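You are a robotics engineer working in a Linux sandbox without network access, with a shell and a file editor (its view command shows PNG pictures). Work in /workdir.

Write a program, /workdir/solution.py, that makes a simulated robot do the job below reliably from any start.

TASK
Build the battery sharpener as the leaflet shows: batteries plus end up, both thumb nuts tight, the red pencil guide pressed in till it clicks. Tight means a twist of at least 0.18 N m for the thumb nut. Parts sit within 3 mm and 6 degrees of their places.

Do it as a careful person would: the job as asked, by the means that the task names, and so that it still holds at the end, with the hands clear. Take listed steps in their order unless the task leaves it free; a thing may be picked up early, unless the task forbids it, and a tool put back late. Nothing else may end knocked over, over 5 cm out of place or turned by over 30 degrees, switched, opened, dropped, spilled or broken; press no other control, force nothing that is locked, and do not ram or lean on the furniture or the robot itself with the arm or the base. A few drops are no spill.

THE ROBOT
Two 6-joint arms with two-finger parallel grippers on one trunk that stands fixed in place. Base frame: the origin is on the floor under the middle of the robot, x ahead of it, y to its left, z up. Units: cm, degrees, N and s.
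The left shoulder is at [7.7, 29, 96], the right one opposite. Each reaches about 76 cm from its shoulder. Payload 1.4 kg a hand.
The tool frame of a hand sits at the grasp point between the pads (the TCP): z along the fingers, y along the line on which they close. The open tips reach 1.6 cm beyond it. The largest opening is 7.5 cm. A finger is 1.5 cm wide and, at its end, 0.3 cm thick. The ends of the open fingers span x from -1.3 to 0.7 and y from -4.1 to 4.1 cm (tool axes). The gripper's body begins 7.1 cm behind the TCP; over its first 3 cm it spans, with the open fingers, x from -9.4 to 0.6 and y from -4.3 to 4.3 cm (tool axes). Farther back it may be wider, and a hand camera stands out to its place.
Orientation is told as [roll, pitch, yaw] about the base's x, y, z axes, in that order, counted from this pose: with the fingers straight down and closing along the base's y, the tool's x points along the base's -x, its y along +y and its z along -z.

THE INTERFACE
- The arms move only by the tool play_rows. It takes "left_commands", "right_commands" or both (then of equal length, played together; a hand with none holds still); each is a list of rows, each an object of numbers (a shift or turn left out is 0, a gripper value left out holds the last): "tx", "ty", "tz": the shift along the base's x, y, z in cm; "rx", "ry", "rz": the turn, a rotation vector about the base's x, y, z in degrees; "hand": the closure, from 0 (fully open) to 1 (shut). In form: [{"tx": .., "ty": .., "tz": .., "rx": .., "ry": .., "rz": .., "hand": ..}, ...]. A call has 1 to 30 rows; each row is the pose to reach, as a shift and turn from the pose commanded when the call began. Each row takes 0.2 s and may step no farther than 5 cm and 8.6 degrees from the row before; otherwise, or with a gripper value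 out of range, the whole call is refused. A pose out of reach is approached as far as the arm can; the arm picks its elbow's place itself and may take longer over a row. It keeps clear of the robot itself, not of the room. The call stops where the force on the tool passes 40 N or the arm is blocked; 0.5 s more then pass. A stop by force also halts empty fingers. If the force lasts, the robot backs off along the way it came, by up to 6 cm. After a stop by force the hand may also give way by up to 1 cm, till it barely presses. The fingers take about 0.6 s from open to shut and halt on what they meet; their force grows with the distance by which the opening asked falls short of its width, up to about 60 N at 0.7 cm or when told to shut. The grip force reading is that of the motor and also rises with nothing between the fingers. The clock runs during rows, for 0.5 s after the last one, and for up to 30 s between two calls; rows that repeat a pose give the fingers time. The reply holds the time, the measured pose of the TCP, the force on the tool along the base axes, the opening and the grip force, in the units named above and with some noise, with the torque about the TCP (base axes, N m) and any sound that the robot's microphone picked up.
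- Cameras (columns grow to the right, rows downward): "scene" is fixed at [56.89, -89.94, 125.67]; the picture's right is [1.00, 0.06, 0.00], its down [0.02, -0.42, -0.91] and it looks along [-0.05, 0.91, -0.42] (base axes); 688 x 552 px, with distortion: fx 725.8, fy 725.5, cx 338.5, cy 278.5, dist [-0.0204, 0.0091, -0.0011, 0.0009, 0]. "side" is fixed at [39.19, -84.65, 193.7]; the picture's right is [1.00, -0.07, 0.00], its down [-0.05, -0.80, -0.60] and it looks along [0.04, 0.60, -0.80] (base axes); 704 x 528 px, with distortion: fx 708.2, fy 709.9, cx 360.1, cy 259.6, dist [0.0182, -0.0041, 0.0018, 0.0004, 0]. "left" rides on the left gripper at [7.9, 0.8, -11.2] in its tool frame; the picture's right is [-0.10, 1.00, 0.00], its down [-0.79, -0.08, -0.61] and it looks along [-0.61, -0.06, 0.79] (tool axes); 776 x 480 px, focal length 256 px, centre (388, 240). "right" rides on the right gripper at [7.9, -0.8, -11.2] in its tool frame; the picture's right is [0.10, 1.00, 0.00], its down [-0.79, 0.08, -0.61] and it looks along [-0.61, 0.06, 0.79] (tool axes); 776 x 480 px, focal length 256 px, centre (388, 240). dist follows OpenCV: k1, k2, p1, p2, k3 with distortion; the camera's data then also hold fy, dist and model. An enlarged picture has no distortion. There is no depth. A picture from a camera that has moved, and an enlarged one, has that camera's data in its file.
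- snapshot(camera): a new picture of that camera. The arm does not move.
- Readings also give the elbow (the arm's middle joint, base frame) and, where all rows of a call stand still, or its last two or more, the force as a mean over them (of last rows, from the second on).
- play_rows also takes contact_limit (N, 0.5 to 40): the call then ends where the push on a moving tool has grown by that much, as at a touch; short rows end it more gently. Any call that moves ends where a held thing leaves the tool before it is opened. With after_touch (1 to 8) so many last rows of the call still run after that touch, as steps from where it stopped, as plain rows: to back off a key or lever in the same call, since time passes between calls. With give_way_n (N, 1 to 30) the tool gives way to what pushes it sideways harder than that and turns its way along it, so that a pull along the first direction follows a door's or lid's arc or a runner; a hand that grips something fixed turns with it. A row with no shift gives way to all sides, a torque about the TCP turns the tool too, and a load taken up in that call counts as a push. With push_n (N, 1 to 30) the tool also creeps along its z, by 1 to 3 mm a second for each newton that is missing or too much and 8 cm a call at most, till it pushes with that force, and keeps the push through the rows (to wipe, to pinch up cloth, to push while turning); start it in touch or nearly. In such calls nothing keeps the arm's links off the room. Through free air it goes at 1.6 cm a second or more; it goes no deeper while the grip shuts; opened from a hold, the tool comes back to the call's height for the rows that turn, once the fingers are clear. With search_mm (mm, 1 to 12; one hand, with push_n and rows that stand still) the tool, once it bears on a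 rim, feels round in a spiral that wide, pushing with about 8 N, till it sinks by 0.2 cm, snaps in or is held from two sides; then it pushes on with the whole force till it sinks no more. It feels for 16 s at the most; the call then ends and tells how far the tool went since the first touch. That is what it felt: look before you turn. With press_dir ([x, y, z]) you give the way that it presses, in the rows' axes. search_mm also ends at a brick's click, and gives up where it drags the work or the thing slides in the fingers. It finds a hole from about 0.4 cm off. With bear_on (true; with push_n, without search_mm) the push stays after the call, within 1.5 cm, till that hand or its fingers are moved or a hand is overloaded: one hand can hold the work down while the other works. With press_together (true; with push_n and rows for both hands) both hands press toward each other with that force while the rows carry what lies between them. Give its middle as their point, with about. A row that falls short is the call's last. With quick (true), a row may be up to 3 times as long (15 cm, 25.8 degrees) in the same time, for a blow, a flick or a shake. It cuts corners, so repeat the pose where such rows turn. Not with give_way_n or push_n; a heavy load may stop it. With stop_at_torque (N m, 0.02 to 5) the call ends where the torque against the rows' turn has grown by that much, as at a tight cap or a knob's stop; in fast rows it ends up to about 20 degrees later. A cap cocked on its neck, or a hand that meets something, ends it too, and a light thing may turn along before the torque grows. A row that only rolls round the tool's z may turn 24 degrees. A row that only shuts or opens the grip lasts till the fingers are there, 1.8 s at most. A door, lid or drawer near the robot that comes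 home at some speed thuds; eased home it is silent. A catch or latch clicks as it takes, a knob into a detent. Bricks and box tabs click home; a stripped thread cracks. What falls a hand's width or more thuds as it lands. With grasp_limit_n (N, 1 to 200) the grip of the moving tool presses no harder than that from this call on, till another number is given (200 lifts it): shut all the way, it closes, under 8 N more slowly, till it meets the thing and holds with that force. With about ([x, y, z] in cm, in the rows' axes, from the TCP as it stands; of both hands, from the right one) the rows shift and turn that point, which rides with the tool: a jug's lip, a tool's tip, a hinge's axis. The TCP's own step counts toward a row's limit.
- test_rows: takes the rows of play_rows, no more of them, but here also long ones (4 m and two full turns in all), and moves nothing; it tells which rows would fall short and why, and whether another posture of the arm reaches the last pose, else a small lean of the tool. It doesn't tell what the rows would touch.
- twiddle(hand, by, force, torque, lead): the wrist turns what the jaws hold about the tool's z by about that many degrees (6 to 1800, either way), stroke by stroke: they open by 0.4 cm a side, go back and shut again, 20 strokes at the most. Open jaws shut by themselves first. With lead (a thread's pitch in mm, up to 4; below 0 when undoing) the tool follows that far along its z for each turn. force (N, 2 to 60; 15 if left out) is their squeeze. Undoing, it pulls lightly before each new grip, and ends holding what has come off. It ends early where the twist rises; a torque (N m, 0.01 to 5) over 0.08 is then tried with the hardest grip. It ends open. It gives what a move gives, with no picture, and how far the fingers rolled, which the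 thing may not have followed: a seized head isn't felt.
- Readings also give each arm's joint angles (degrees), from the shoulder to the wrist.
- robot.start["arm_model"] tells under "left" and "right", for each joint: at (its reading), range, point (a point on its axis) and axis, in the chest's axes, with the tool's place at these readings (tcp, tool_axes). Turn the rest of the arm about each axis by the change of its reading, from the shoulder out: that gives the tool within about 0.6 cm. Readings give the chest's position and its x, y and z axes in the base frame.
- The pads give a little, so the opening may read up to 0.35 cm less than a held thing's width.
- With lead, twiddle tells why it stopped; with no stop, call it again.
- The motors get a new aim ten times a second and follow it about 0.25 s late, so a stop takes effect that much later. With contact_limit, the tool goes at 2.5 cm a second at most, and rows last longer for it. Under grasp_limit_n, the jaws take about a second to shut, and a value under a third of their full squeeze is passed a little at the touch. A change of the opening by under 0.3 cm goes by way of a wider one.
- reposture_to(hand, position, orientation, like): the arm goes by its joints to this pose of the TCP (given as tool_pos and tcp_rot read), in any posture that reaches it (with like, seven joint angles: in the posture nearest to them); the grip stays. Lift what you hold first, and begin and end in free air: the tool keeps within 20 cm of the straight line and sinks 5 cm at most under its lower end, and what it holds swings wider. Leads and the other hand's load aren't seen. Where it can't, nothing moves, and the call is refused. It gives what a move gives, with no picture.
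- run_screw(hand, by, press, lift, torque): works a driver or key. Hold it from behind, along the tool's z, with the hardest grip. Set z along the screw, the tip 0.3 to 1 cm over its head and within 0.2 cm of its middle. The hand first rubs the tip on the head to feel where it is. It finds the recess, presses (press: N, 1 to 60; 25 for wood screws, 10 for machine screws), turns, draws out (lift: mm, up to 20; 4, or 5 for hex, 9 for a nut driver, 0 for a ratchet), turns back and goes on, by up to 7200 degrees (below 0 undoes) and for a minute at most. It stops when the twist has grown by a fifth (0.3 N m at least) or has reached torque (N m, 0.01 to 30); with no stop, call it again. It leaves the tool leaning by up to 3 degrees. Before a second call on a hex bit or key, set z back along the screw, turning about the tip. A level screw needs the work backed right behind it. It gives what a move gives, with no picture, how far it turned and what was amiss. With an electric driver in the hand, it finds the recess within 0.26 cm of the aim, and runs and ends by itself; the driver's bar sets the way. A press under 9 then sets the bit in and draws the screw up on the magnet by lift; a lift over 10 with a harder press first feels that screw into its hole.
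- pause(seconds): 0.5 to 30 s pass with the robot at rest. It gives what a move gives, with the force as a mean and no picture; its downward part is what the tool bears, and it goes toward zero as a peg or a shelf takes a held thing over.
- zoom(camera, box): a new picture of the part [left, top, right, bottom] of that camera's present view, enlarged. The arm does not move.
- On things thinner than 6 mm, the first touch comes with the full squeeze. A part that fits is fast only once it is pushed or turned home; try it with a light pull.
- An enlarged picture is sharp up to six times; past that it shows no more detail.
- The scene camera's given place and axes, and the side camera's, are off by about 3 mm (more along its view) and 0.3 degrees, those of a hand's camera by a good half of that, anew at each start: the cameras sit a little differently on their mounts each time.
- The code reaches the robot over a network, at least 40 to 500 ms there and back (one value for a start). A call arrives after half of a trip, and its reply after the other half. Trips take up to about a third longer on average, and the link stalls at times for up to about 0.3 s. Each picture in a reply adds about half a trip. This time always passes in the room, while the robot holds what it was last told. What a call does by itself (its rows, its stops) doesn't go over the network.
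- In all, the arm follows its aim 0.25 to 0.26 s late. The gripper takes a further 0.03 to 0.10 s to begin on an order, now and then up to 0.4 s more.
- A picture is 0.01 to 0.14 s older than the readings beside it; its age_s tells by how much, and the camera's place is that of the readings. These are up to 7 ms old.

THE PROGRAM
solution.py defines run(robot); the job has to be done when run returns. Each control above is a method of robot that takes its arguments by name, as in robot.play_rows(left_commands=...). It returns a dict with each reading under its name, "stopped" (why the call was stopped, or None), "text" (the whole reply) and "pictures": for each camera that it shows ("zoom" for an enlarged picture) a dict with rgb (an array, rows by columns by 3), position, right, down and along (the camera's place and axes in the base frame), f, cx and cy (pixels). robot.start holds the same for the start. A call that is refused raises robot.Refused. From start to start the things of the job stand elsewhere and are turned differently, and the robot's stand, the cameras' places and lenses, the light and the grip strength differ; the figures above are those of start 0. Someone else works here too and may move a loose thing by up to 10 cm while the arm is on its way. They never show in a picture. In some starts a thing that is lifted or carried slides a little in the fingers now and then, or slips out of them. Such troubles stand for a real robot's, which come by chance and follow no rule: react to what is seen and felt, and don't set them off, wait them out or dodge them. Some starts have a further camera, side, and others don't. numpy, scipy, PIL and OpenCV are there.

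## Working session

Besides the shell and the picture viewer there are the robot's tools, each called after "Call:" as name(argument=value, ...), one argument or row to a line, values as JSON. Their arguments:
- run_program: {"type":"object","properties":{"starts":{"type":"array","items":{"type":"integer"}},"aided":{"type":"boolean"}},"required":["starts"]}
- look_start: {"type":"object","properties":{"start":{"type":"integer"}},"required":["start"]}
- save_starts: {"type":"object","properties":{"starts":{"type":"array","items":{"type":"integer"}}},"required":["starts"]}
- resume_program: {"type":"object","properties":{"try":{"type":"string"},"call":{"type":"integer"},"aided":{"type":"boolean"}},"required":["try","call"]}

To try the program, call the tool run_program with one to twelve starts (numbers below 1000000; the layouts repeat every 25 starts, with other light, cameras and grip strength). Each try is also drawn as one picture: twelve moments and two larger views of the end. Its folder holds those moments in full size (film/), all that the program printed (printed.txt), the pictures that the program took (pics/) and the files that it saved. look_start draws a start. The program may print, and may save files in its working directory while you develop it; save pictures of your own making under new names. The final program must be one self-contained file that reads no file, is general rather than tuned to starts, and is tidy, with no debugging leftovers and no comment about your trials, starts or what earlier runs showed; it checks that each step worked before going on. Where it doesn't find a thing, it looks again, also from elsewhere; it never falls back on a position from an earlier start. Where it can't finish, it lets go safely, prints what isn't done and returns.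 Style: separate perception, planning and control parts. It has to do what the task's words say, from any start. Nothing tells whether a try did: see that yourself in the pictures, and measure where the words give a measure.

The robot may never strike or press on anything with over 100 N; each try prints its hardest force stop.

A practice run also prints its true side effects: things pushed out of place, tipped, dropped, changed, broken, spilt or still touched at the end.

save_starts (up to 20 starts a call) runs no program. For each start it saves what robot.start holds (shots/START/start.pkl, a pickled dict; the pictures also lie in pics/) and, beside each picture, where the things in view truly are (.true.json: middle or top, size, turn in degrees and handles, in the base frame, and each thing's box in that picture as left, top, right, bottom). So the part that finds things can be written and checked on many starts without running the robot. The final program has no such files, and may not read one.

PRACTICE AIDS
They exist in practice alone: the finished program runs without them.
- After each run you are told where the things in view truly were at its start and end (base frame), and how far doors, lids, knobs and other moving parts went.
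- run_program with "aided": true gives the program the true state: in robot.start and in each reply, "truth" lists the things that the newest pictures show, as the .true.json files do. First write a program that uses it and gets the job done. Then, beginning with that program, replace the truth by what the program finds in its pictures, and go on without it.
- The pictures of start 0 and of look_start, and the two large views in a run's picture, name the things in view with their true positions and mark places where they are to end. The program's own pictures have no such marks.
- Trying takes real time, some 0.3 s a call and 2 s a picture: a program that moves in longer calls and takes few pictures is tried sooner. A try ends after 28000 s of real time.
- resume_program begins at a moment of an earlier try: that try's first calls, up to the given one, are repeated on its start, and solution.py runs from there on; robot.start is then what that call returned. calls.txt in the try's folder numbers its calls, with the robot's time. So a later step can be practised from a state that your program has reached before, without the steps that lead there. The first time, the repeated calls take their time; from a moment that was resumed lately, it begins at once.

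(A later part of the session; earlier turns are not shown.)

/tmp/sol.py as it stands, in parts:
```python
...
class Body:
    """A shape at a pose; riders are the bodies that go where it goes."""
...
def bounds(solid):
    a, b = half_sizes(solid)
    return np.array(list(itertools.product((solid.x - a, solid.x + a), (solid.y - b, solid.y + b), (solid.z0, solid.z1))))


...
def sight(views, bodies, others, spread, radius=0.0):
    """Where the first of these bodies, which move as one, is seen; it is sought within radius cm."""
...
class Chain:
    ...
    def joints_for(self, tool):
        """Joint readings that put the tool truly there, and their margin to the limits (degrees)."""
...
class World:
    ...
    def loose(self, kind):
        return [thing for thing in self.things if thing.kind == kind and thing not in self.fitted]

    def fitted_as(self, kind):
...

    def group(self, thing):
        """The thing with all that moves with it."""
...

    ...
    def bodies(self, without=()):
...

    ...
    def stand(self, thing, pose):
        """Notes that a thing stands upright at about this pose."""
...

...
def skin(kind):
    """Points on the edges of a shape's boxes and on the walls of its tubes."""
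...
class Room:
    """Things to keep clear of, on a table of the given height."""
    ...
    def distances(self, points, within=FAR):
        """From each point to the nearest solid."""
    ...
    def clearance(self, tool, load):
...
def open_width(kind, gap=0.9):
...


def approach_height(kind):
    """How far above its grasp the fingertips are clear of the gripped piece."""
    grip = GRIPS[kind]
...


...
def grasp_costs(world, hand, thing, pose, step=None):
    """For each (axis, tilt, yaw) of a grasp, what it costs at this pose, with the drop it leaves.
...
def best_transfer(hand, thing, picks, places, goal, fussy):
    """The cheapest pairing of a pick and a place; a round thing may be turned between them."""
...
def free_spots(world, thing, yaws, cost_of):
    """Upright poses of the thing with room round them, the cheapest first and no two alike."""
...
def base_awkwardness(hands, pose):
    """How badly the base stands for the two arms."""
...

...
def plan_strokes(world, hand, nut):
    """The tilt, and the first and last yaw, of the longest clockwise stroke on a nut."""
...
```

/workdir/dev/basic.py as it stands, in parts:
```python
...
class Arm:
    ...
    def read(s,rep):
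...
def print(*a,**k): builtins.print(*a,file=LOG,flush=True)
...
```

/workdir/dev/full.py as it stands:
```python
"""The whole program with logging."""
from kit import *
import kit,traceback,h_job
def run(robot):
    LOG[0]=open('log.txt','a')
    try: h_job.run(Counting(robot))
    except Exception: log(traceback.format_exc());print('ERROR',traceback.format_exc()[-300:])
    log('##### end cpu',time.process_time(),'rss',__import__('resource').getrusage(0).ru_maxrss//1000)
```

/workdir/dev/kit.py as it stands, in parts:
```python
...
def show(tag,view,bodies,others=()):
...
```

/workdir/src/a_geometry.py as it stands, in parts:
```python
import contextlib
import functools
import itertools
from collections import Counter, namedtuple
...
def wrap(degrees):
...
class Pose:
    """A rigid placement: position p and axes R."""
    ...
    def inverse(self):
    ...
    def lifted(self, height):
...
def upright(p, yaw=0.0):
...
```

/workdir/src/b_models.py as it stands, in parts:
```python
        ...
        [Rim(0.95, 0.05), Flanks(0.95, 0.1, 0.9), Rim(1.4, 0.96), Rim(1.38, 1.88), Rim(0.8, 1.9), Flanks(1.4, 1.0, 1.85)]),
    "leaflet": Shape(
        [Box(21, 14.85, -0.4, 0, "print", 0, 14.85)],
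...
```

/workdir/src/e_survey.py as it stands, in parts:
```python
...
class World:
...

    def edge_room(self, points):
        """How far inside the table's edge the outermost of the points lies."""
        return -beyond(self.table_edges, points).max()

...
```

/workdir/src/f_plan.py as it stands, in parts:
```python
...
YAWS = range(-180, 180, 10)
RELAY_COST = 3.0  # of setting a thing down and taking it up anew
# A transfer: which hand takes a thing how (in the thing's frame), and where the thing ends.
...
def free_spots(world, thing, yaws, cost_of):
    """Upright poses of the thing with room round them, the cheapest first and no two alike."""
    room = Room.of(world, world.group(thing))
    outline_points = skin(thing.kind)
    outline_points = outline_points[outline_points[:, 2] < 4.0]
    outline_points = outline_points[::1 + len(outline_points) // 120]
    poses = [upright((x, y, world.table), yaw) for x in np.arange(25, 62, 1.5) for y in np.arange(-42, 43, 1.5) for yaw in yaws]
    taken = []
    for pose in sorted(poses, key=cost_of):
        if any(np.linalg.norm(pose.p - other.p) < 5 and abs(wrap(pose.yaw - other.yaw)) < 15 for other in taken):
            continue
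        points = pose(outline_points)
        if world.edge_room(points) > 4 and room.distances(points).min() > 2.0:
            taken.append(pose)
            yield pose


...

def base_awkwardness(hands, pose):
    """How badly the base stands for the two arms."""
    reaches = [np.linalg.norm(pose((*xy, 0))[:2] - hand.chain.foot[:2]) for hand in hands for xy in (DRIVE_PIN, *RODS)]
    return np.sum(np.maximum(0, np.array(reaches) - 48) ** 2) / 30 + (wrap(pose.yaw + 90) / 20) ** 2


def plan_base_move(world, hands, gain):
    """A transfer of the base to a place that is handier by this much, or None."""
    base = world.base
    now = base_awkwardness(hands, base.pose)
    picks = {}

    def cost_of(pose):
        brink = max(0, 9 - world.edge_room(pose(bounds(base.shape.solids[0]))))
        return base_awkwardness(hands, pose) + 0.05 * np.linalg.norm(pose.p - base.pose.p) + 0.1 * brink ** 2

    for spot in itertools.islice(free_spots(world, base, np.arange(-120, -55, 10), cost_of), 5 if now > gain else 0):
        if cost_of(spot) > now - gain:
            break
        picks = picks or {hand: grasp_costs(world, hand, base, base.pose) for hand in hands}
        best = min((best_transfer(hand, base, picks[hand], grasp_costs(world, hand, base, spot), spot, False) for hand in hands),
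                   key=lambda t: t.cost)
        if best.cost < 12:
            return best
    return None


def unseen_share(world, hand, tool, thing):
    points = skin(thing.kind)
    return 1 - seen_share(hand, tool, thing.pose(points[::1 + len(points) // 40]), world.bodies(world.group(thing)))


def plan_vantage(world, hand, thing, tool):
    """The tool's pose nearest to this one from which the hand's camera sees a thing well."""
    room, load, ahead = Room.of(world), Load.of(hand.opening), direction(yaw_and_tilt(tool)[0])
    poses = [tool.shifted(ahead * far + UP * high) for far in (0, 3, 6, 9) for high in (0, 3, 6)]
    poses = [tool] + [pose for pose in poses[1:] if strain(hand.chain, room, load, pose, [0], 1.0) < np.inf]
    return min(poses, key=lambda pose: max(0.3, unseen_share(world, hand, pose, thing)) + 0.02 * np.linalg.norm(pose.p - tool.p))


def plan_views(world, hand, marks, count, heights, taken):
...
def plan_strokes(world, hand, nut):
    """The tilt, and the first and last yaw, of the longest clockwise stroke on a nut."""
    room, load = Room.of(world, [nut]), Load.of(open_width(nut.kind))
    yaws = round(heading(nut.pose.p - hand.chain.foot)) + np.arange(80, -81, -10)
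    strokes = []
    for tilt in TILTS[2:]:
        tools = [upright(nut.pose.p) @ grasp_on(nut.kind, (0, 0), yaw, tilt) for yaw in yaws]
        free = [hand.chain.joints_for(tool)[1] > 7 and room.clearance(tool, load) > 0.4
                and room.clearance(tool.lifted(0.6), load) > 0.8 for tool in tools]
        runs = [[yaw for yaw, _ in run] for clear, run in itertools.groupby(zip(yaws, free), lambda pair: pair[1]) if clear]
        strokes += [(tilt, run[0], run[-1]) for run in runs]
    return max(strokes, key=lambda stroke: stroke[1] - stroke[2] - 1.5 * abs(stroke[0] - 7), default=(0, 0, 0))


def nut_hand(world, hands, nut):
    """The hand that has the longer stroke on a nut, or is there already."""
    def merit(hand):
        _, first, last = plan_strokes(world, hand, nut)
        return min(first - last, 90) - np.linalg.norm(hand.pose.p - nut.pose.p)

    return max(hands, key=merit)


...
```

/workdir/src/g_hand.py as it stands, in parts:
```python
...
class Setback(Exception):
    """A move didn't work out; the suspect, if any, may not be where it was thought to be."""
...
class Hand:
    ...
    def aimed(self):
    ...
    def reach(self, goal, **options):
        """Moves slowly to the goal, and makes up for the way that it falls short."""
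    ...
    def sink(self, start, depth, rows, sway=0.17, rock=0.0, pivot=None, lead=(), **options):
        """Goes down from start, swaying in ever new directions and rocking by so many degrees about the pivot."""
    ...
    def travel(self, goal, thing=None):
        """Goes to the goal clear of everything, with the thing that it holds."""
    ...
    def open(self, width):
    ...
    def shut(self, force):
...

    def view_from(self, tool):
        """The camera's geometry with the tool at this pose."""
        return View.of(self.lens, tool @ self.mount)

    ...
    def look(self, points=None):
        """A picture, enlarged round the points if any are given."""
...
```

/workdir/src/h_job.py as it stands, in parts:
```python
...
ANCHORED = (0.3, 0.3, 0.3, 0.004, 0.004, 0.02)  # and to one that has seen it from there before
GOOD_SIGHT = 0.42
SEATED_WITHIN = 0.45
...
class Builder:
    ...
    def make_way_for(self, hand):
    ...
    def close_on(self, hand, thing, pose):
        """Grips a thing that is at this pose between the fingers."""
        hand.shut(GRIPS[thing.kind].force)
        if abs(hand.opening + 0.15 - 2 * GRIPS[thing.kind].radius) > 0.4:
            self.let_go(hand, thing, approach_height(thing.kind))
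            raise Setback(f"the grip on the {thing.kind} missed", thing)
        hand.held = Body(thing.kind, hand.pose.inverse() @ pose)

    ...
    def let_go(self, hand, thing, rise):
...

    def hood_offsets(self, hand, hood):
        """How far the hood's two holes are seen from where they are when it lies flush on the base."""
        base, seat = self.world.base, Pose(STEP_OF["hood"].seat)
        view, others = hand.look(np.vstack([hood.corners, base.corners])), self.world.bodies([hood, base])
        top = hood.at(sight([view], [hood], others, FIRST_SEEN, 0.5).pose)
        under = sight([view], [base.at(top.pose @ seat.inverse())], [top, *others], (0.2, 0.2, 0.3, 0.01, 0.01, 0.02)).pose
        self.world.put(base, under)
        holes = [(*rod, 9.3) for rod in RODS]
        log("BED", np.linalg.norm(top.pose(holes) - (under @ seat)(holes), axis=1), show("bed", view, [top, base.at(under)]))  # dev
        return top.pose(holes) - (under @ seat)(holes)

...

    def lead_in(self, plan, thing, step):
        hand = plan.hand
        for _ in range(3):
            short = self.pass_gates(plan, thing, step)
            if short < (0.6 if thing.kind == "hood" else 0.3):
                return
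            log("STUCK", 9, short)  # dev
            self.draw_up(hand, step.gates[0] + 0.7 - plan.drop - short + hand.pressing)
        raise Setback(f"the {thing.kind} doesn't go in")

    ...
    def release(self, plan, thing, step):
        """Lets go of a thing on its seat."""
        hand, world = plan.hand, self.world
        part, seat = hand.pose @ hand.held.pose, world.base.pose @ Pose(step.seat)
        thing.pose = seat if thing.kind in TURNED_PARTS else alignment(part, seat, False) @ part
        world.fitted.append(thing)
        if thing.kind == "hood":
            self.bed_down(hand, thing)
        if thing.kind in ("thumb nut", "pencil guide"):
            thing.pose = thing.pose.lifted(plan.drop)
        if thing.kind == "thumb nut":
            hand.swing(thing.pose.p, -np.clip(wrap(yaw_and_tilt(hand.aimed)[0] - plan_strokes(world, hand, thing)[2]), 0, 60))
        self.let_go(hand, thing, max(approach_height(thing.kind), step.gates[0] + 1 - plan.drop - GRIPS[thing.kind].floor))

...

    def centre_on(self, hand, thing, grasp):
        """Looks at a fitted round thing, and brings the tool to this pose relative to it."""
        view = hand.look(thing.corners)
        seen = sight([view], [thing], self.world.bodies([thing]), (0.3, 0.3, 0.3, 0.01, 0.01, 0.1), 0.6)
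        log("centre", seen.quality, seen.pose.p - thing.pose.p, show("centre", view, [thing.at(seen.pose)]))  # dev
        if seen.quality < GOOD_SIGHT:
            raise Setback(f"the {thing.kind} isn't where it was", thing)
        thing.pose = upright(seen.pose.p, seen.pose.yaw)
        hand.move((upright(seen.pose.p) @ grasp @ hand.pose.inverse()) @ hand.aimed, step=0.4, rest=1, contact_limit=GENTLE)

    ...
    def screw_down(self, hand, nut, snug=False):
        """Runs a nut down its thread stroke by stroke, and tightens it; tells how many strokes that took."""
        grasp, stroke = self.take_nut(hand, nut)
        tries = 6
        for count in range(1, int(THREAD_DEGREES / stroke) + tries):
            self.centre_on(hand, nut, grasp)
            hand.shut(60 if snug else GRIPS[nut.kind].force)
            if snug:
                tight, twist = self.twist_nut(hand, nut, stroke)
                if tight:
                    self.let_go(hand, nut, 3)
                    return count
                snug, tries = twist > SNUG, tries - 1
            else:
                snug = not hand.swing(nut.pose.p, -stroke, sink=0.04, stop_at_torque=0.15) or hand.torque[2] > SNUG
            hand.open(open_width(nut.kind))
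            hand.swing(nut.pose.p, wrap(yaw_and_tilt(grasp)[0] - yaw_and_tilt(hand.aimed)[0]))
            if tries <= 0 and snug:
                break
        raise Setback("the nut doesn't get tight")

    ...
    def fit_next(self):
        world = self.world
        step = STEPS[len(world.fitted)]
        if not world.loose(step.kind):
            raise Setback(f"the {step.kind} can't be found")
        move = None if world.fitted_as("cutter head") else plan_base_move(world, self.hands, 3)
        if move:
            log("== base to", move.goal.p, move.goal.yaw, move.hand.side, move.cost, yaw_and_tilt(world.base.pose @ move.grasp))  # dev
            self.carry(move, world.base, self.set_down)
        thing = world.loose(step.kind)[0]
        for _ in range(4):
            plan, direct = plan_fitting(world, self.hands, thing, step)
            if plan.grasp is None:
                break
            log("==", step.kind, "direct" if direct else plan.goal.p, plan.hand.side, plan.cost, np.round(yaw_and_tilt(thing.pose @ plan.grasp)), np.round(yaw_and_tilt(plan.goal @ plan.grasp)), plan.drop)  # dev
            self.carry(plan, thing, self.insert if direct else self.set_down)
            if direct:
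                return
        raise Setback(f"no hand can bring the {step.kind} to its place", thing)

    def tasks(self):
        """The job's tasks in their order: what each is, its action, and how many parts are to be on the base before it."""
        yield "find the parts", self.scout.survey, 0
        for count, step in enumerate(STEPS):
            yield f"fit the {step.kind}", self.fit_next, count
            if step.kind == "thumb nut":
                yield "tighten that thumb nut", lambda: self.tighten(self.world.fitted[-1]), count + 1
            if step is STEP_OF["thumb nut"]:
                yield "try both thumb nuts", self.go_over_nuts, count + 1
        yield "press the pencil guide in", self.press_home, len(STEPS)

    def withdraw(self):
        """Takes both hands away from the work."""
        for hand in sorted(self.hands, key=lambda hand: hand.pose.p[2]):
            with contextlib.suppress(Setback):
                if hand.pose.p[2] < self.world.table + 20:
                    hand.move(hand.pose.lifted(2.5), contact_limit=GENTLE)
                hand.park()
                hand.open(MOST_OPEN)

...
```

```bash
cd /workdir; python3 - <<'E'
def sub(p,a,b):
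    s=open(p).read();assert s.count(a)==1,(p,a,s.count(a));open(p,'w').write(s.replace(a,b))
def between(p,a,b,new):
    s=open(p).read();i=s.index(a);j=s.index(b,i);open(p,'w').write(s[:i]+new+s[j:])
B,S,F,G,H=['src/'+n+'.py' for n in 'b_models e_survey f_plan g_hand h_job'.split()]
sub(B,'''    "leaflet": Shape(''','''    "rod's tip": Shape([Tube(0, 0.29, 0, 1.2, "steel")], [Flanks(0.285, 0.1, 1.05), Rim(0.285, 1.1), Rim(0.2, 1.2)]),
    "leaflet": Shape(''')
sub(S,'''    def edge_room(self, points):''','''    def foreseen(self, pose, steps):
        """The world as it would be with the base at this pose and these first steps done."""
        then, used = copy.copy(self), {"base", *(step.kind for step in steps)}
        then.fitted = [Body(step.kind, pose @ Pose(step.seat)) for step in steps]
        then.things = [self.base.at(pose), *then.fitted, *(thing for thing in self.things if thing.kind not in used)]
        return then

    def edge_room(self, points):''')
sub('src/a_geometry.py','import functools\n','import copy\nimport functools\n')
between(F,'''    room = Room.of(world, world.group(thing))
    outline_points''','''    poses = [upright((x, y''','''    room, own = Room.of(world, world.group(thing)), Room([thing.at(Pose())])
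    outline_points = skin(thing.kind)
    outline_points = outline_points[outline_points[:, 2] < 4.0]
    outline_points = outline_points[::1 + len(outline_points) // 120]
    on_table = np.array([body.pose.p for body in world.standing if body is not thing])
''')
sub(F,'''        if world.edge_room(points) > 4 and room.distances(points).min() > 2.0:''','''        if own.distances(pose.inverse()(on_table)).min() > 2 and world.edge_room(points) > 4 and room.distances(points).min() > 2:''')
between(F,'def base_awkwardness','def unseen_share','''def base_awkwardness(hands, pose):
    """How badly the base stands for the arms, above all for the nearer one."""
    near, far = np.sort([[np.linalg.norm(pose((*xy, 0))[:2] - hand.chain.foot[:2]) for xy in (DRIVE_PIN, *RODS)]
                         for hand in hands], axis=0)
    return (np.sum(np.maximum(0, abs(near - 40) - 6) ** 2) / 20 + np.sum(np.maximum(0, far - 48) ** 2) / 90
            + (wrap(pose.yaw + 90) / 20) ** 2)


def motor_trouble(world, hands, pose):
    """How hard the motor would be to fit with the base at this pose; it can't be set down on its way."""
    step, costs = STEP_OF["motor"], [50]
    then, seat = world.foreseen(pose, STEPS[:STEPS.index(step)]), pose @ Pose(step.seat)
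    for motor, hand in itertools.product(world.loose("motor"), hands):
        picks = {key: (0, 0) for key in grasp_costs(then, hand, motor, motor.pose)}
        costs.append(best_transfer(hand, motor, picks, picks and grasp_costs(then, hand, motor, seat, step), seat, True).cost)
    return max(0, min(costs) - 9)


def plan_base_move(world, hands, gain):
    """A transfer of the base to a place that is handier by this much, or None."""
    base, picks = world.base, {}
    best, bar = None, base_awkwardness(hands, base.pose) + motor_trouble(world, hands, base.pose) - gain

    def cost_of(pose):
        brink = max(0, 9 - world.edge_room(pose(bounds(base.shape.solids[0]))))
        return base_awkwardness(hands, pose) + 0.05 * np.linalg.norm(pose.p - base.pose.p) + 0.1 * brink ** 2

    for spot in itertools.islice(free_spots(world, base, np.arange(-120, -55, 10), cost_of), 12 if bar > 0 else 0):
        if cost_of(spot) > bar:
            break
        cost = cost_of(spot) + motor_trouble(world, hands, spot)
        if cost < bar:
            picks = picks or {hand: grasp_costs(world, hand, base, base.pose) for hand in hands}
            move = min((best_transfer(hand, base, picks[hand], grasp_costs(world, hand, base, spot), spot, False)
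                        for hand in hands), key=lambda t: t.cost)
            if move.cost < 12:
                best, bar = move, cost
    return best


def plan_regrasp(world, hands, thing):
    """A hand and its grasp for a thing that is to stay where it is."""
    costs = {hand: grasp_costs(world, hand, thing, thing.pose) for hand in hands}
    return min((best_transfer(hand, thing, costs[hand], costs[hand], thing.pose, True) for hand in hands),
               key=lambda t: t.cost + 0.1 * np.linalg.norm(t.hand.pose.p - thing.pose.p))


''')
sub(F,'''        free = [hand.chain.joints_for(tool)[1] > 7 and room.clearance(tool, load) > 0.4
                and room.clearance(tool.lifted(0.6), load) > 0.8 for tool in tools]''','''        free = [margin > 7 and joints[2] > EASY_ELBOW and room.clearance(tool, load) > 0.4
                and room.clearance(tool.lifted(0.6), load) > 0.8
                for tool, (joints, margin) in zip(tools, map(hand.chain.joints_for, tools))]''')
sub(F,'''RELAY_COST = 3.0''','''EASY_ELBOW = np.radians(32)  # bent by this much, the arm has 2 cm of reach to spare
RELAY_COST = 3.0''')
sub(F,'''    """The hand that has the longer stroke on a nut, or is there already."""
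    def merit(hand):
        _, first, last = plan_strokes(world, hand, nut)
        return min(first - last, 90) - np.linalg.norm(hand.pose.p - nut.pose.p)
''','''    """The hand that has the longer and more upright stroke on a nut, or is there already."""
    def merit(hand):
        tilt, first, last = plan_strokes(world, hand, nut)
        return min(first - last, 130) - 2 * abs(tilt - 7) - 0.5 * np.linalg.norm(hand.pose.p - nut.pose.p)
''')
between(H,'    def hood_offsets','    def lead_in','')
sub(H,'''        if thing.kind == "hood":
            self.bed_down(hand, thing)
''','')
sub(H,'''    def centre_on(self''','''    def rod_shortfall(self, hand, hood):
        """By how much, at worst, the rods stand less far out of the hood than they do when it lies flush."""
        world, view = self.world, hand.look(hood.corners)
        seen = sight([view], [hood], world.bodies([hood, world.base]), FIRST_SEEN, 1.0)
        if seen.quality < GOOD_SIGHT:
            raise Setback("the hood isn't where it was", world.base)
        world.stand(world.base, seen.pose @ hood.pose.inverse() @ world.base.pose)
        shortfalls = []
        for rod in RODS:
            flush = seen.pose @ Pose((*rod, hood.shape.solids[1].z1))
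            tip = max((sight([view], [Body("rod's tip", flush.lifted(-short))], [hood.at(seen.pose)], IN_HOLE)
                       for short in (0, 0.3)), key=lambda one: one.quality)
            plain = tip.quality > GOOD_SIGHT and tip.count > 20
            shortfalls.append(flush.p[2] - tip.pose.p[2] if plain else 0.2 * seen.pose.lean)
            log("BED", plain, tip.quality, tip.count, shortfalls[-1], "lean", seen.pose.lean, show("bed", view, [hood.at(seen.pose), Body("rod's tip", tip.pose)]))  # dev
        return max(shortfalls), seen.pose

    def bed_down(self):
        """Works the hood past the shoulders of the rods, if it has come to rest on them."""
        hood = self.world.fitted[-1]
        plan = plan_regrasp(self.world, self.hands, hood)
        if plan.grasp is None:
            raise Setback("no hand can reach the hood", self.world.base)
        hand = plan.hand
        self.make_way_for(hand)
        hand.open(open_width(hood.kind))
        for sway in (0.3, 0.45, 0.25, 0.5, 0.35):
            hand.travel((hood.pose @ plan.grasp).lifted(5.5))
            shortfall, pose = self.rod_shortfall(hand, hood)
            if shortfall < 0.19:
                return
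            hand.reach(upright(pose.p, pose.yaw) @ plan.grasp, contact_limit=GENTLE)
            hand.shut(GRIPS[hood.kind].force)
            raised = hand.aimed.lifted(0.6)
            hand.sink(raised, 1.1, 30, sway, 1.0, pose((*GRIPS[hood.kind].axes[0], 0)), [raised] * 2)
            hand.move(hand.pose)
            self.let_go(hand, hood, approach_height(hood.kind))
        raise Setback("the hood doesn't lie flush")

    def centre_on(self''')
sub(H,'''GOOD_SIGHT = 0.42''','''IN_HOLE = (0.08, 0.08, 0.3, 0.003, 0.003, 0.003)  # and a rod, in its hole in the hood
GOOD_SIGHT = 0.42''')
sub(H,'''            if step.kind == "thumb nut":
                yield "tighten''','''            if step.kind == "hood":
                yield "bed the hood down", self.bed_down, count + 1
            if step.kind == "thumb nut":
                yield "tighten''')
sub(H,'''            self.centre_on(hand, nut, grasp)
            hand.shut(60 if snug else GRIPS[nut.kind].force)
''','''            self.centre_on(hand, nut, grasp)
            if np.linalg.norm((hand.aimed.p - hand.pose.p)[:2]) > 0.7:
                raise Setback("the hand doesn't get to the nut", nut)
            hand.shut(60 if snug else GRIPS[nut.kind].force)
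            if not hand.spans(nut.kind):
                raise Setback("the grip on the nut missed", nut)
''')
sub(H,'''        if abs(hand.opening + 0.15 - 2 * GRIPS[thing.kind].radius) > 0.4:''','''        if not hand.spans(thing.kind):''')
sub(G,'''    def view_from(self, tool):''','''    def spans(self, kind):
        """Whether the shut fingers stand as far apart as they do on this kind of thing."""
        return abs(self.opening + 0.15 - 2 * GRIPS[kind].radius) < 0.4

    def view_from(self, tool):''')
sub(H,'''                if hand.pose.p[2] < self.world.table + 20:
''','''                if hand.closure == 1:
                    hand.open(min(MOST_OPEN, hand.opening + 1))
                if hand.pose.p[2] < self.world.table + 20:
''')
sub(H,'''        move = None if world.fitted_as("cutter head") else plan_base_move(world, self.hands, 3)
''','''        move = None if world.fitted_as("motor") else plan_base_move(world, self.hands, 25 if world.fitted_as("cutter head") else 3)
''')
E
grep -h "held " runs/02*/log.txt | python3 -c "
import sys,re,numpy as np
for l in sys.stdin:
    m=re.search(r'(c\d+)\] held (.*?) q (\S+) (\d+) change \[(.*?)\]',l)
    v=np.array(m[5].split(),float)
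    if np.abs(v[:3]).max()>.45 or np.abs(v[3:]).max()>4 or float(m[3])<.5: print(m[1],m[2],m[3],m[4],v)
"
```

```text
c154 spacer 0.42 202 [-0.01  0.   -0.   -0.07 -0.33  0.02]
c157 spacer 0.44 202 [ 0.01 -0.   -0.01 -0.    0.03 -0.  ]
c160 spacer 0.44 202 [-0.   -0.    0.02 -0.07  0.29  0.03]
c163 spacer 0.38 164 [ 0.   -0.   -0.01  0.27 -0.14 -0.09]
c209 spacer 0.49 210 [-0.08  0.02 -0.07  0.19  0.44 -0.2 ]
c225 spacer 0.40 104 [ 0.   -0.    0.01  0.06  0.37 -0.07]
c165 spacer 0.48 197 [-0.02 -0.    0.03 -0.13  0.01  0.09]
c174 spacer 0.36 156 [ 0.01  0.   -0.01 -0.06 -0.08  0.05]
c201 spacer 0.49 98 [-0.04 -0.01  0.09  0.03  1.04 -0.05]
c247 spacer 0.43 87 [-0.02 -0.    0.04  0.21  0.32 -0.54]
c558 hood 0.82 428 [ 0.8   0.02 -0.41 -0.68  5.4  -1.18]
c205 spacer 0.48 121 [-0.02 -0.    0.04  0.05  0.13 -0.04]
c275 gear deck 0.79 385 [-0.23  0.03  0.16  0.81 -5.46  1.71]
c293 gear deck 0.80 364 [ 0.09 -0.   -0.12 -0.05  4.69 -0.2 ]
c182 spacer 0.48 220 [-0.02 -0.01  0.05  0.1   0.17 -0.06]
c191 spacer 0.46 166 [-0.01 -0.    0.02 -0.05  0.2   0.04]
c208 spacer 0.48 206 [ 0.04  0.   -0.09  0.05 -0.61 -0.02]
c168 spacer 0.49 168 [-0.01 -0.    0.01  0.11  0.02 -0.04]
c192 spacer 0.43 113 [-0.01 -0.    0.02  0.07  0.06 -0.05]
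c214 spacer 0.45 207 [-0.01 -0.    0.01  0.01  0.22 -0.01]
c217 spacer 0.41 206 [ 0.   -0.   -0.01  0.1  -0.24 -0.03]
c220 spacer 0.41 116 [ 0.01  0.   -0.03 -0.12 -0.13  0.04]
c260 gear deck 0.78 410 [ 0.26 -0.05 -0.06  0.57  6.03 -1.93]
c160 spacer 0.42 183 [ 0.01  0.   -0.01 -0.    0.27  0.  ]
c225 spacer 0.49 125 [-0.01 -0.    0.02  0.22  0.04 -0.15]
c314 gear deck 0.84 411 [ 0.29  0.11  0.48 -0.19  0.8  -0.85]Traceback (most recent call last):
  File "<string>", line 5, in <module>
    v=np.array(m[5].split(),float)
               ~^^^
TypeError: 'NoneType' object is not subscriptable
```

```bash
cd /workdir; ls; wc -l src/*; cat solution.py; ls dev; ls runs | tail -20
```

```text
dev
log.txt
pics
runs
shots
solution.py
src
start0
      0 src/__pycache__
    105 src/a_geometry.py
    232 src/b_models.py
    277 src/c_vision.py
    224 src/d_detect.py
     94 src/e_chain.py
    238 src/e_survey.py
    438 src/f_plan.py
    313 src/g_hand.py
    521 src/h_job.py
      6 src/head.txt
   2448 total
import sys;sys.path.insert(0,'/workdir/dev')
from full import *
__pycache__
basic.py
brief.sh
build.py
bundle.py
colours.py
dims.py
errors.pkl
exp1.py
exp2.py
exp3.py
full.py
hand0.py
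harness.py
kin.py
kit.py
layouts.py
monitor.sh
mont.py
part.sh
steps.sh
sv.py
util.py
vis.py
020_start1
021_start0
021_start10
021_start2
021_start3
021_start4
021_start8
021_start9
022_start3
022_start5
023_start0
023_start10
023_start2
023_start4
023_start6
023_start7
023_start8
023_start9wc: src/__pycache__: Is a directory
```

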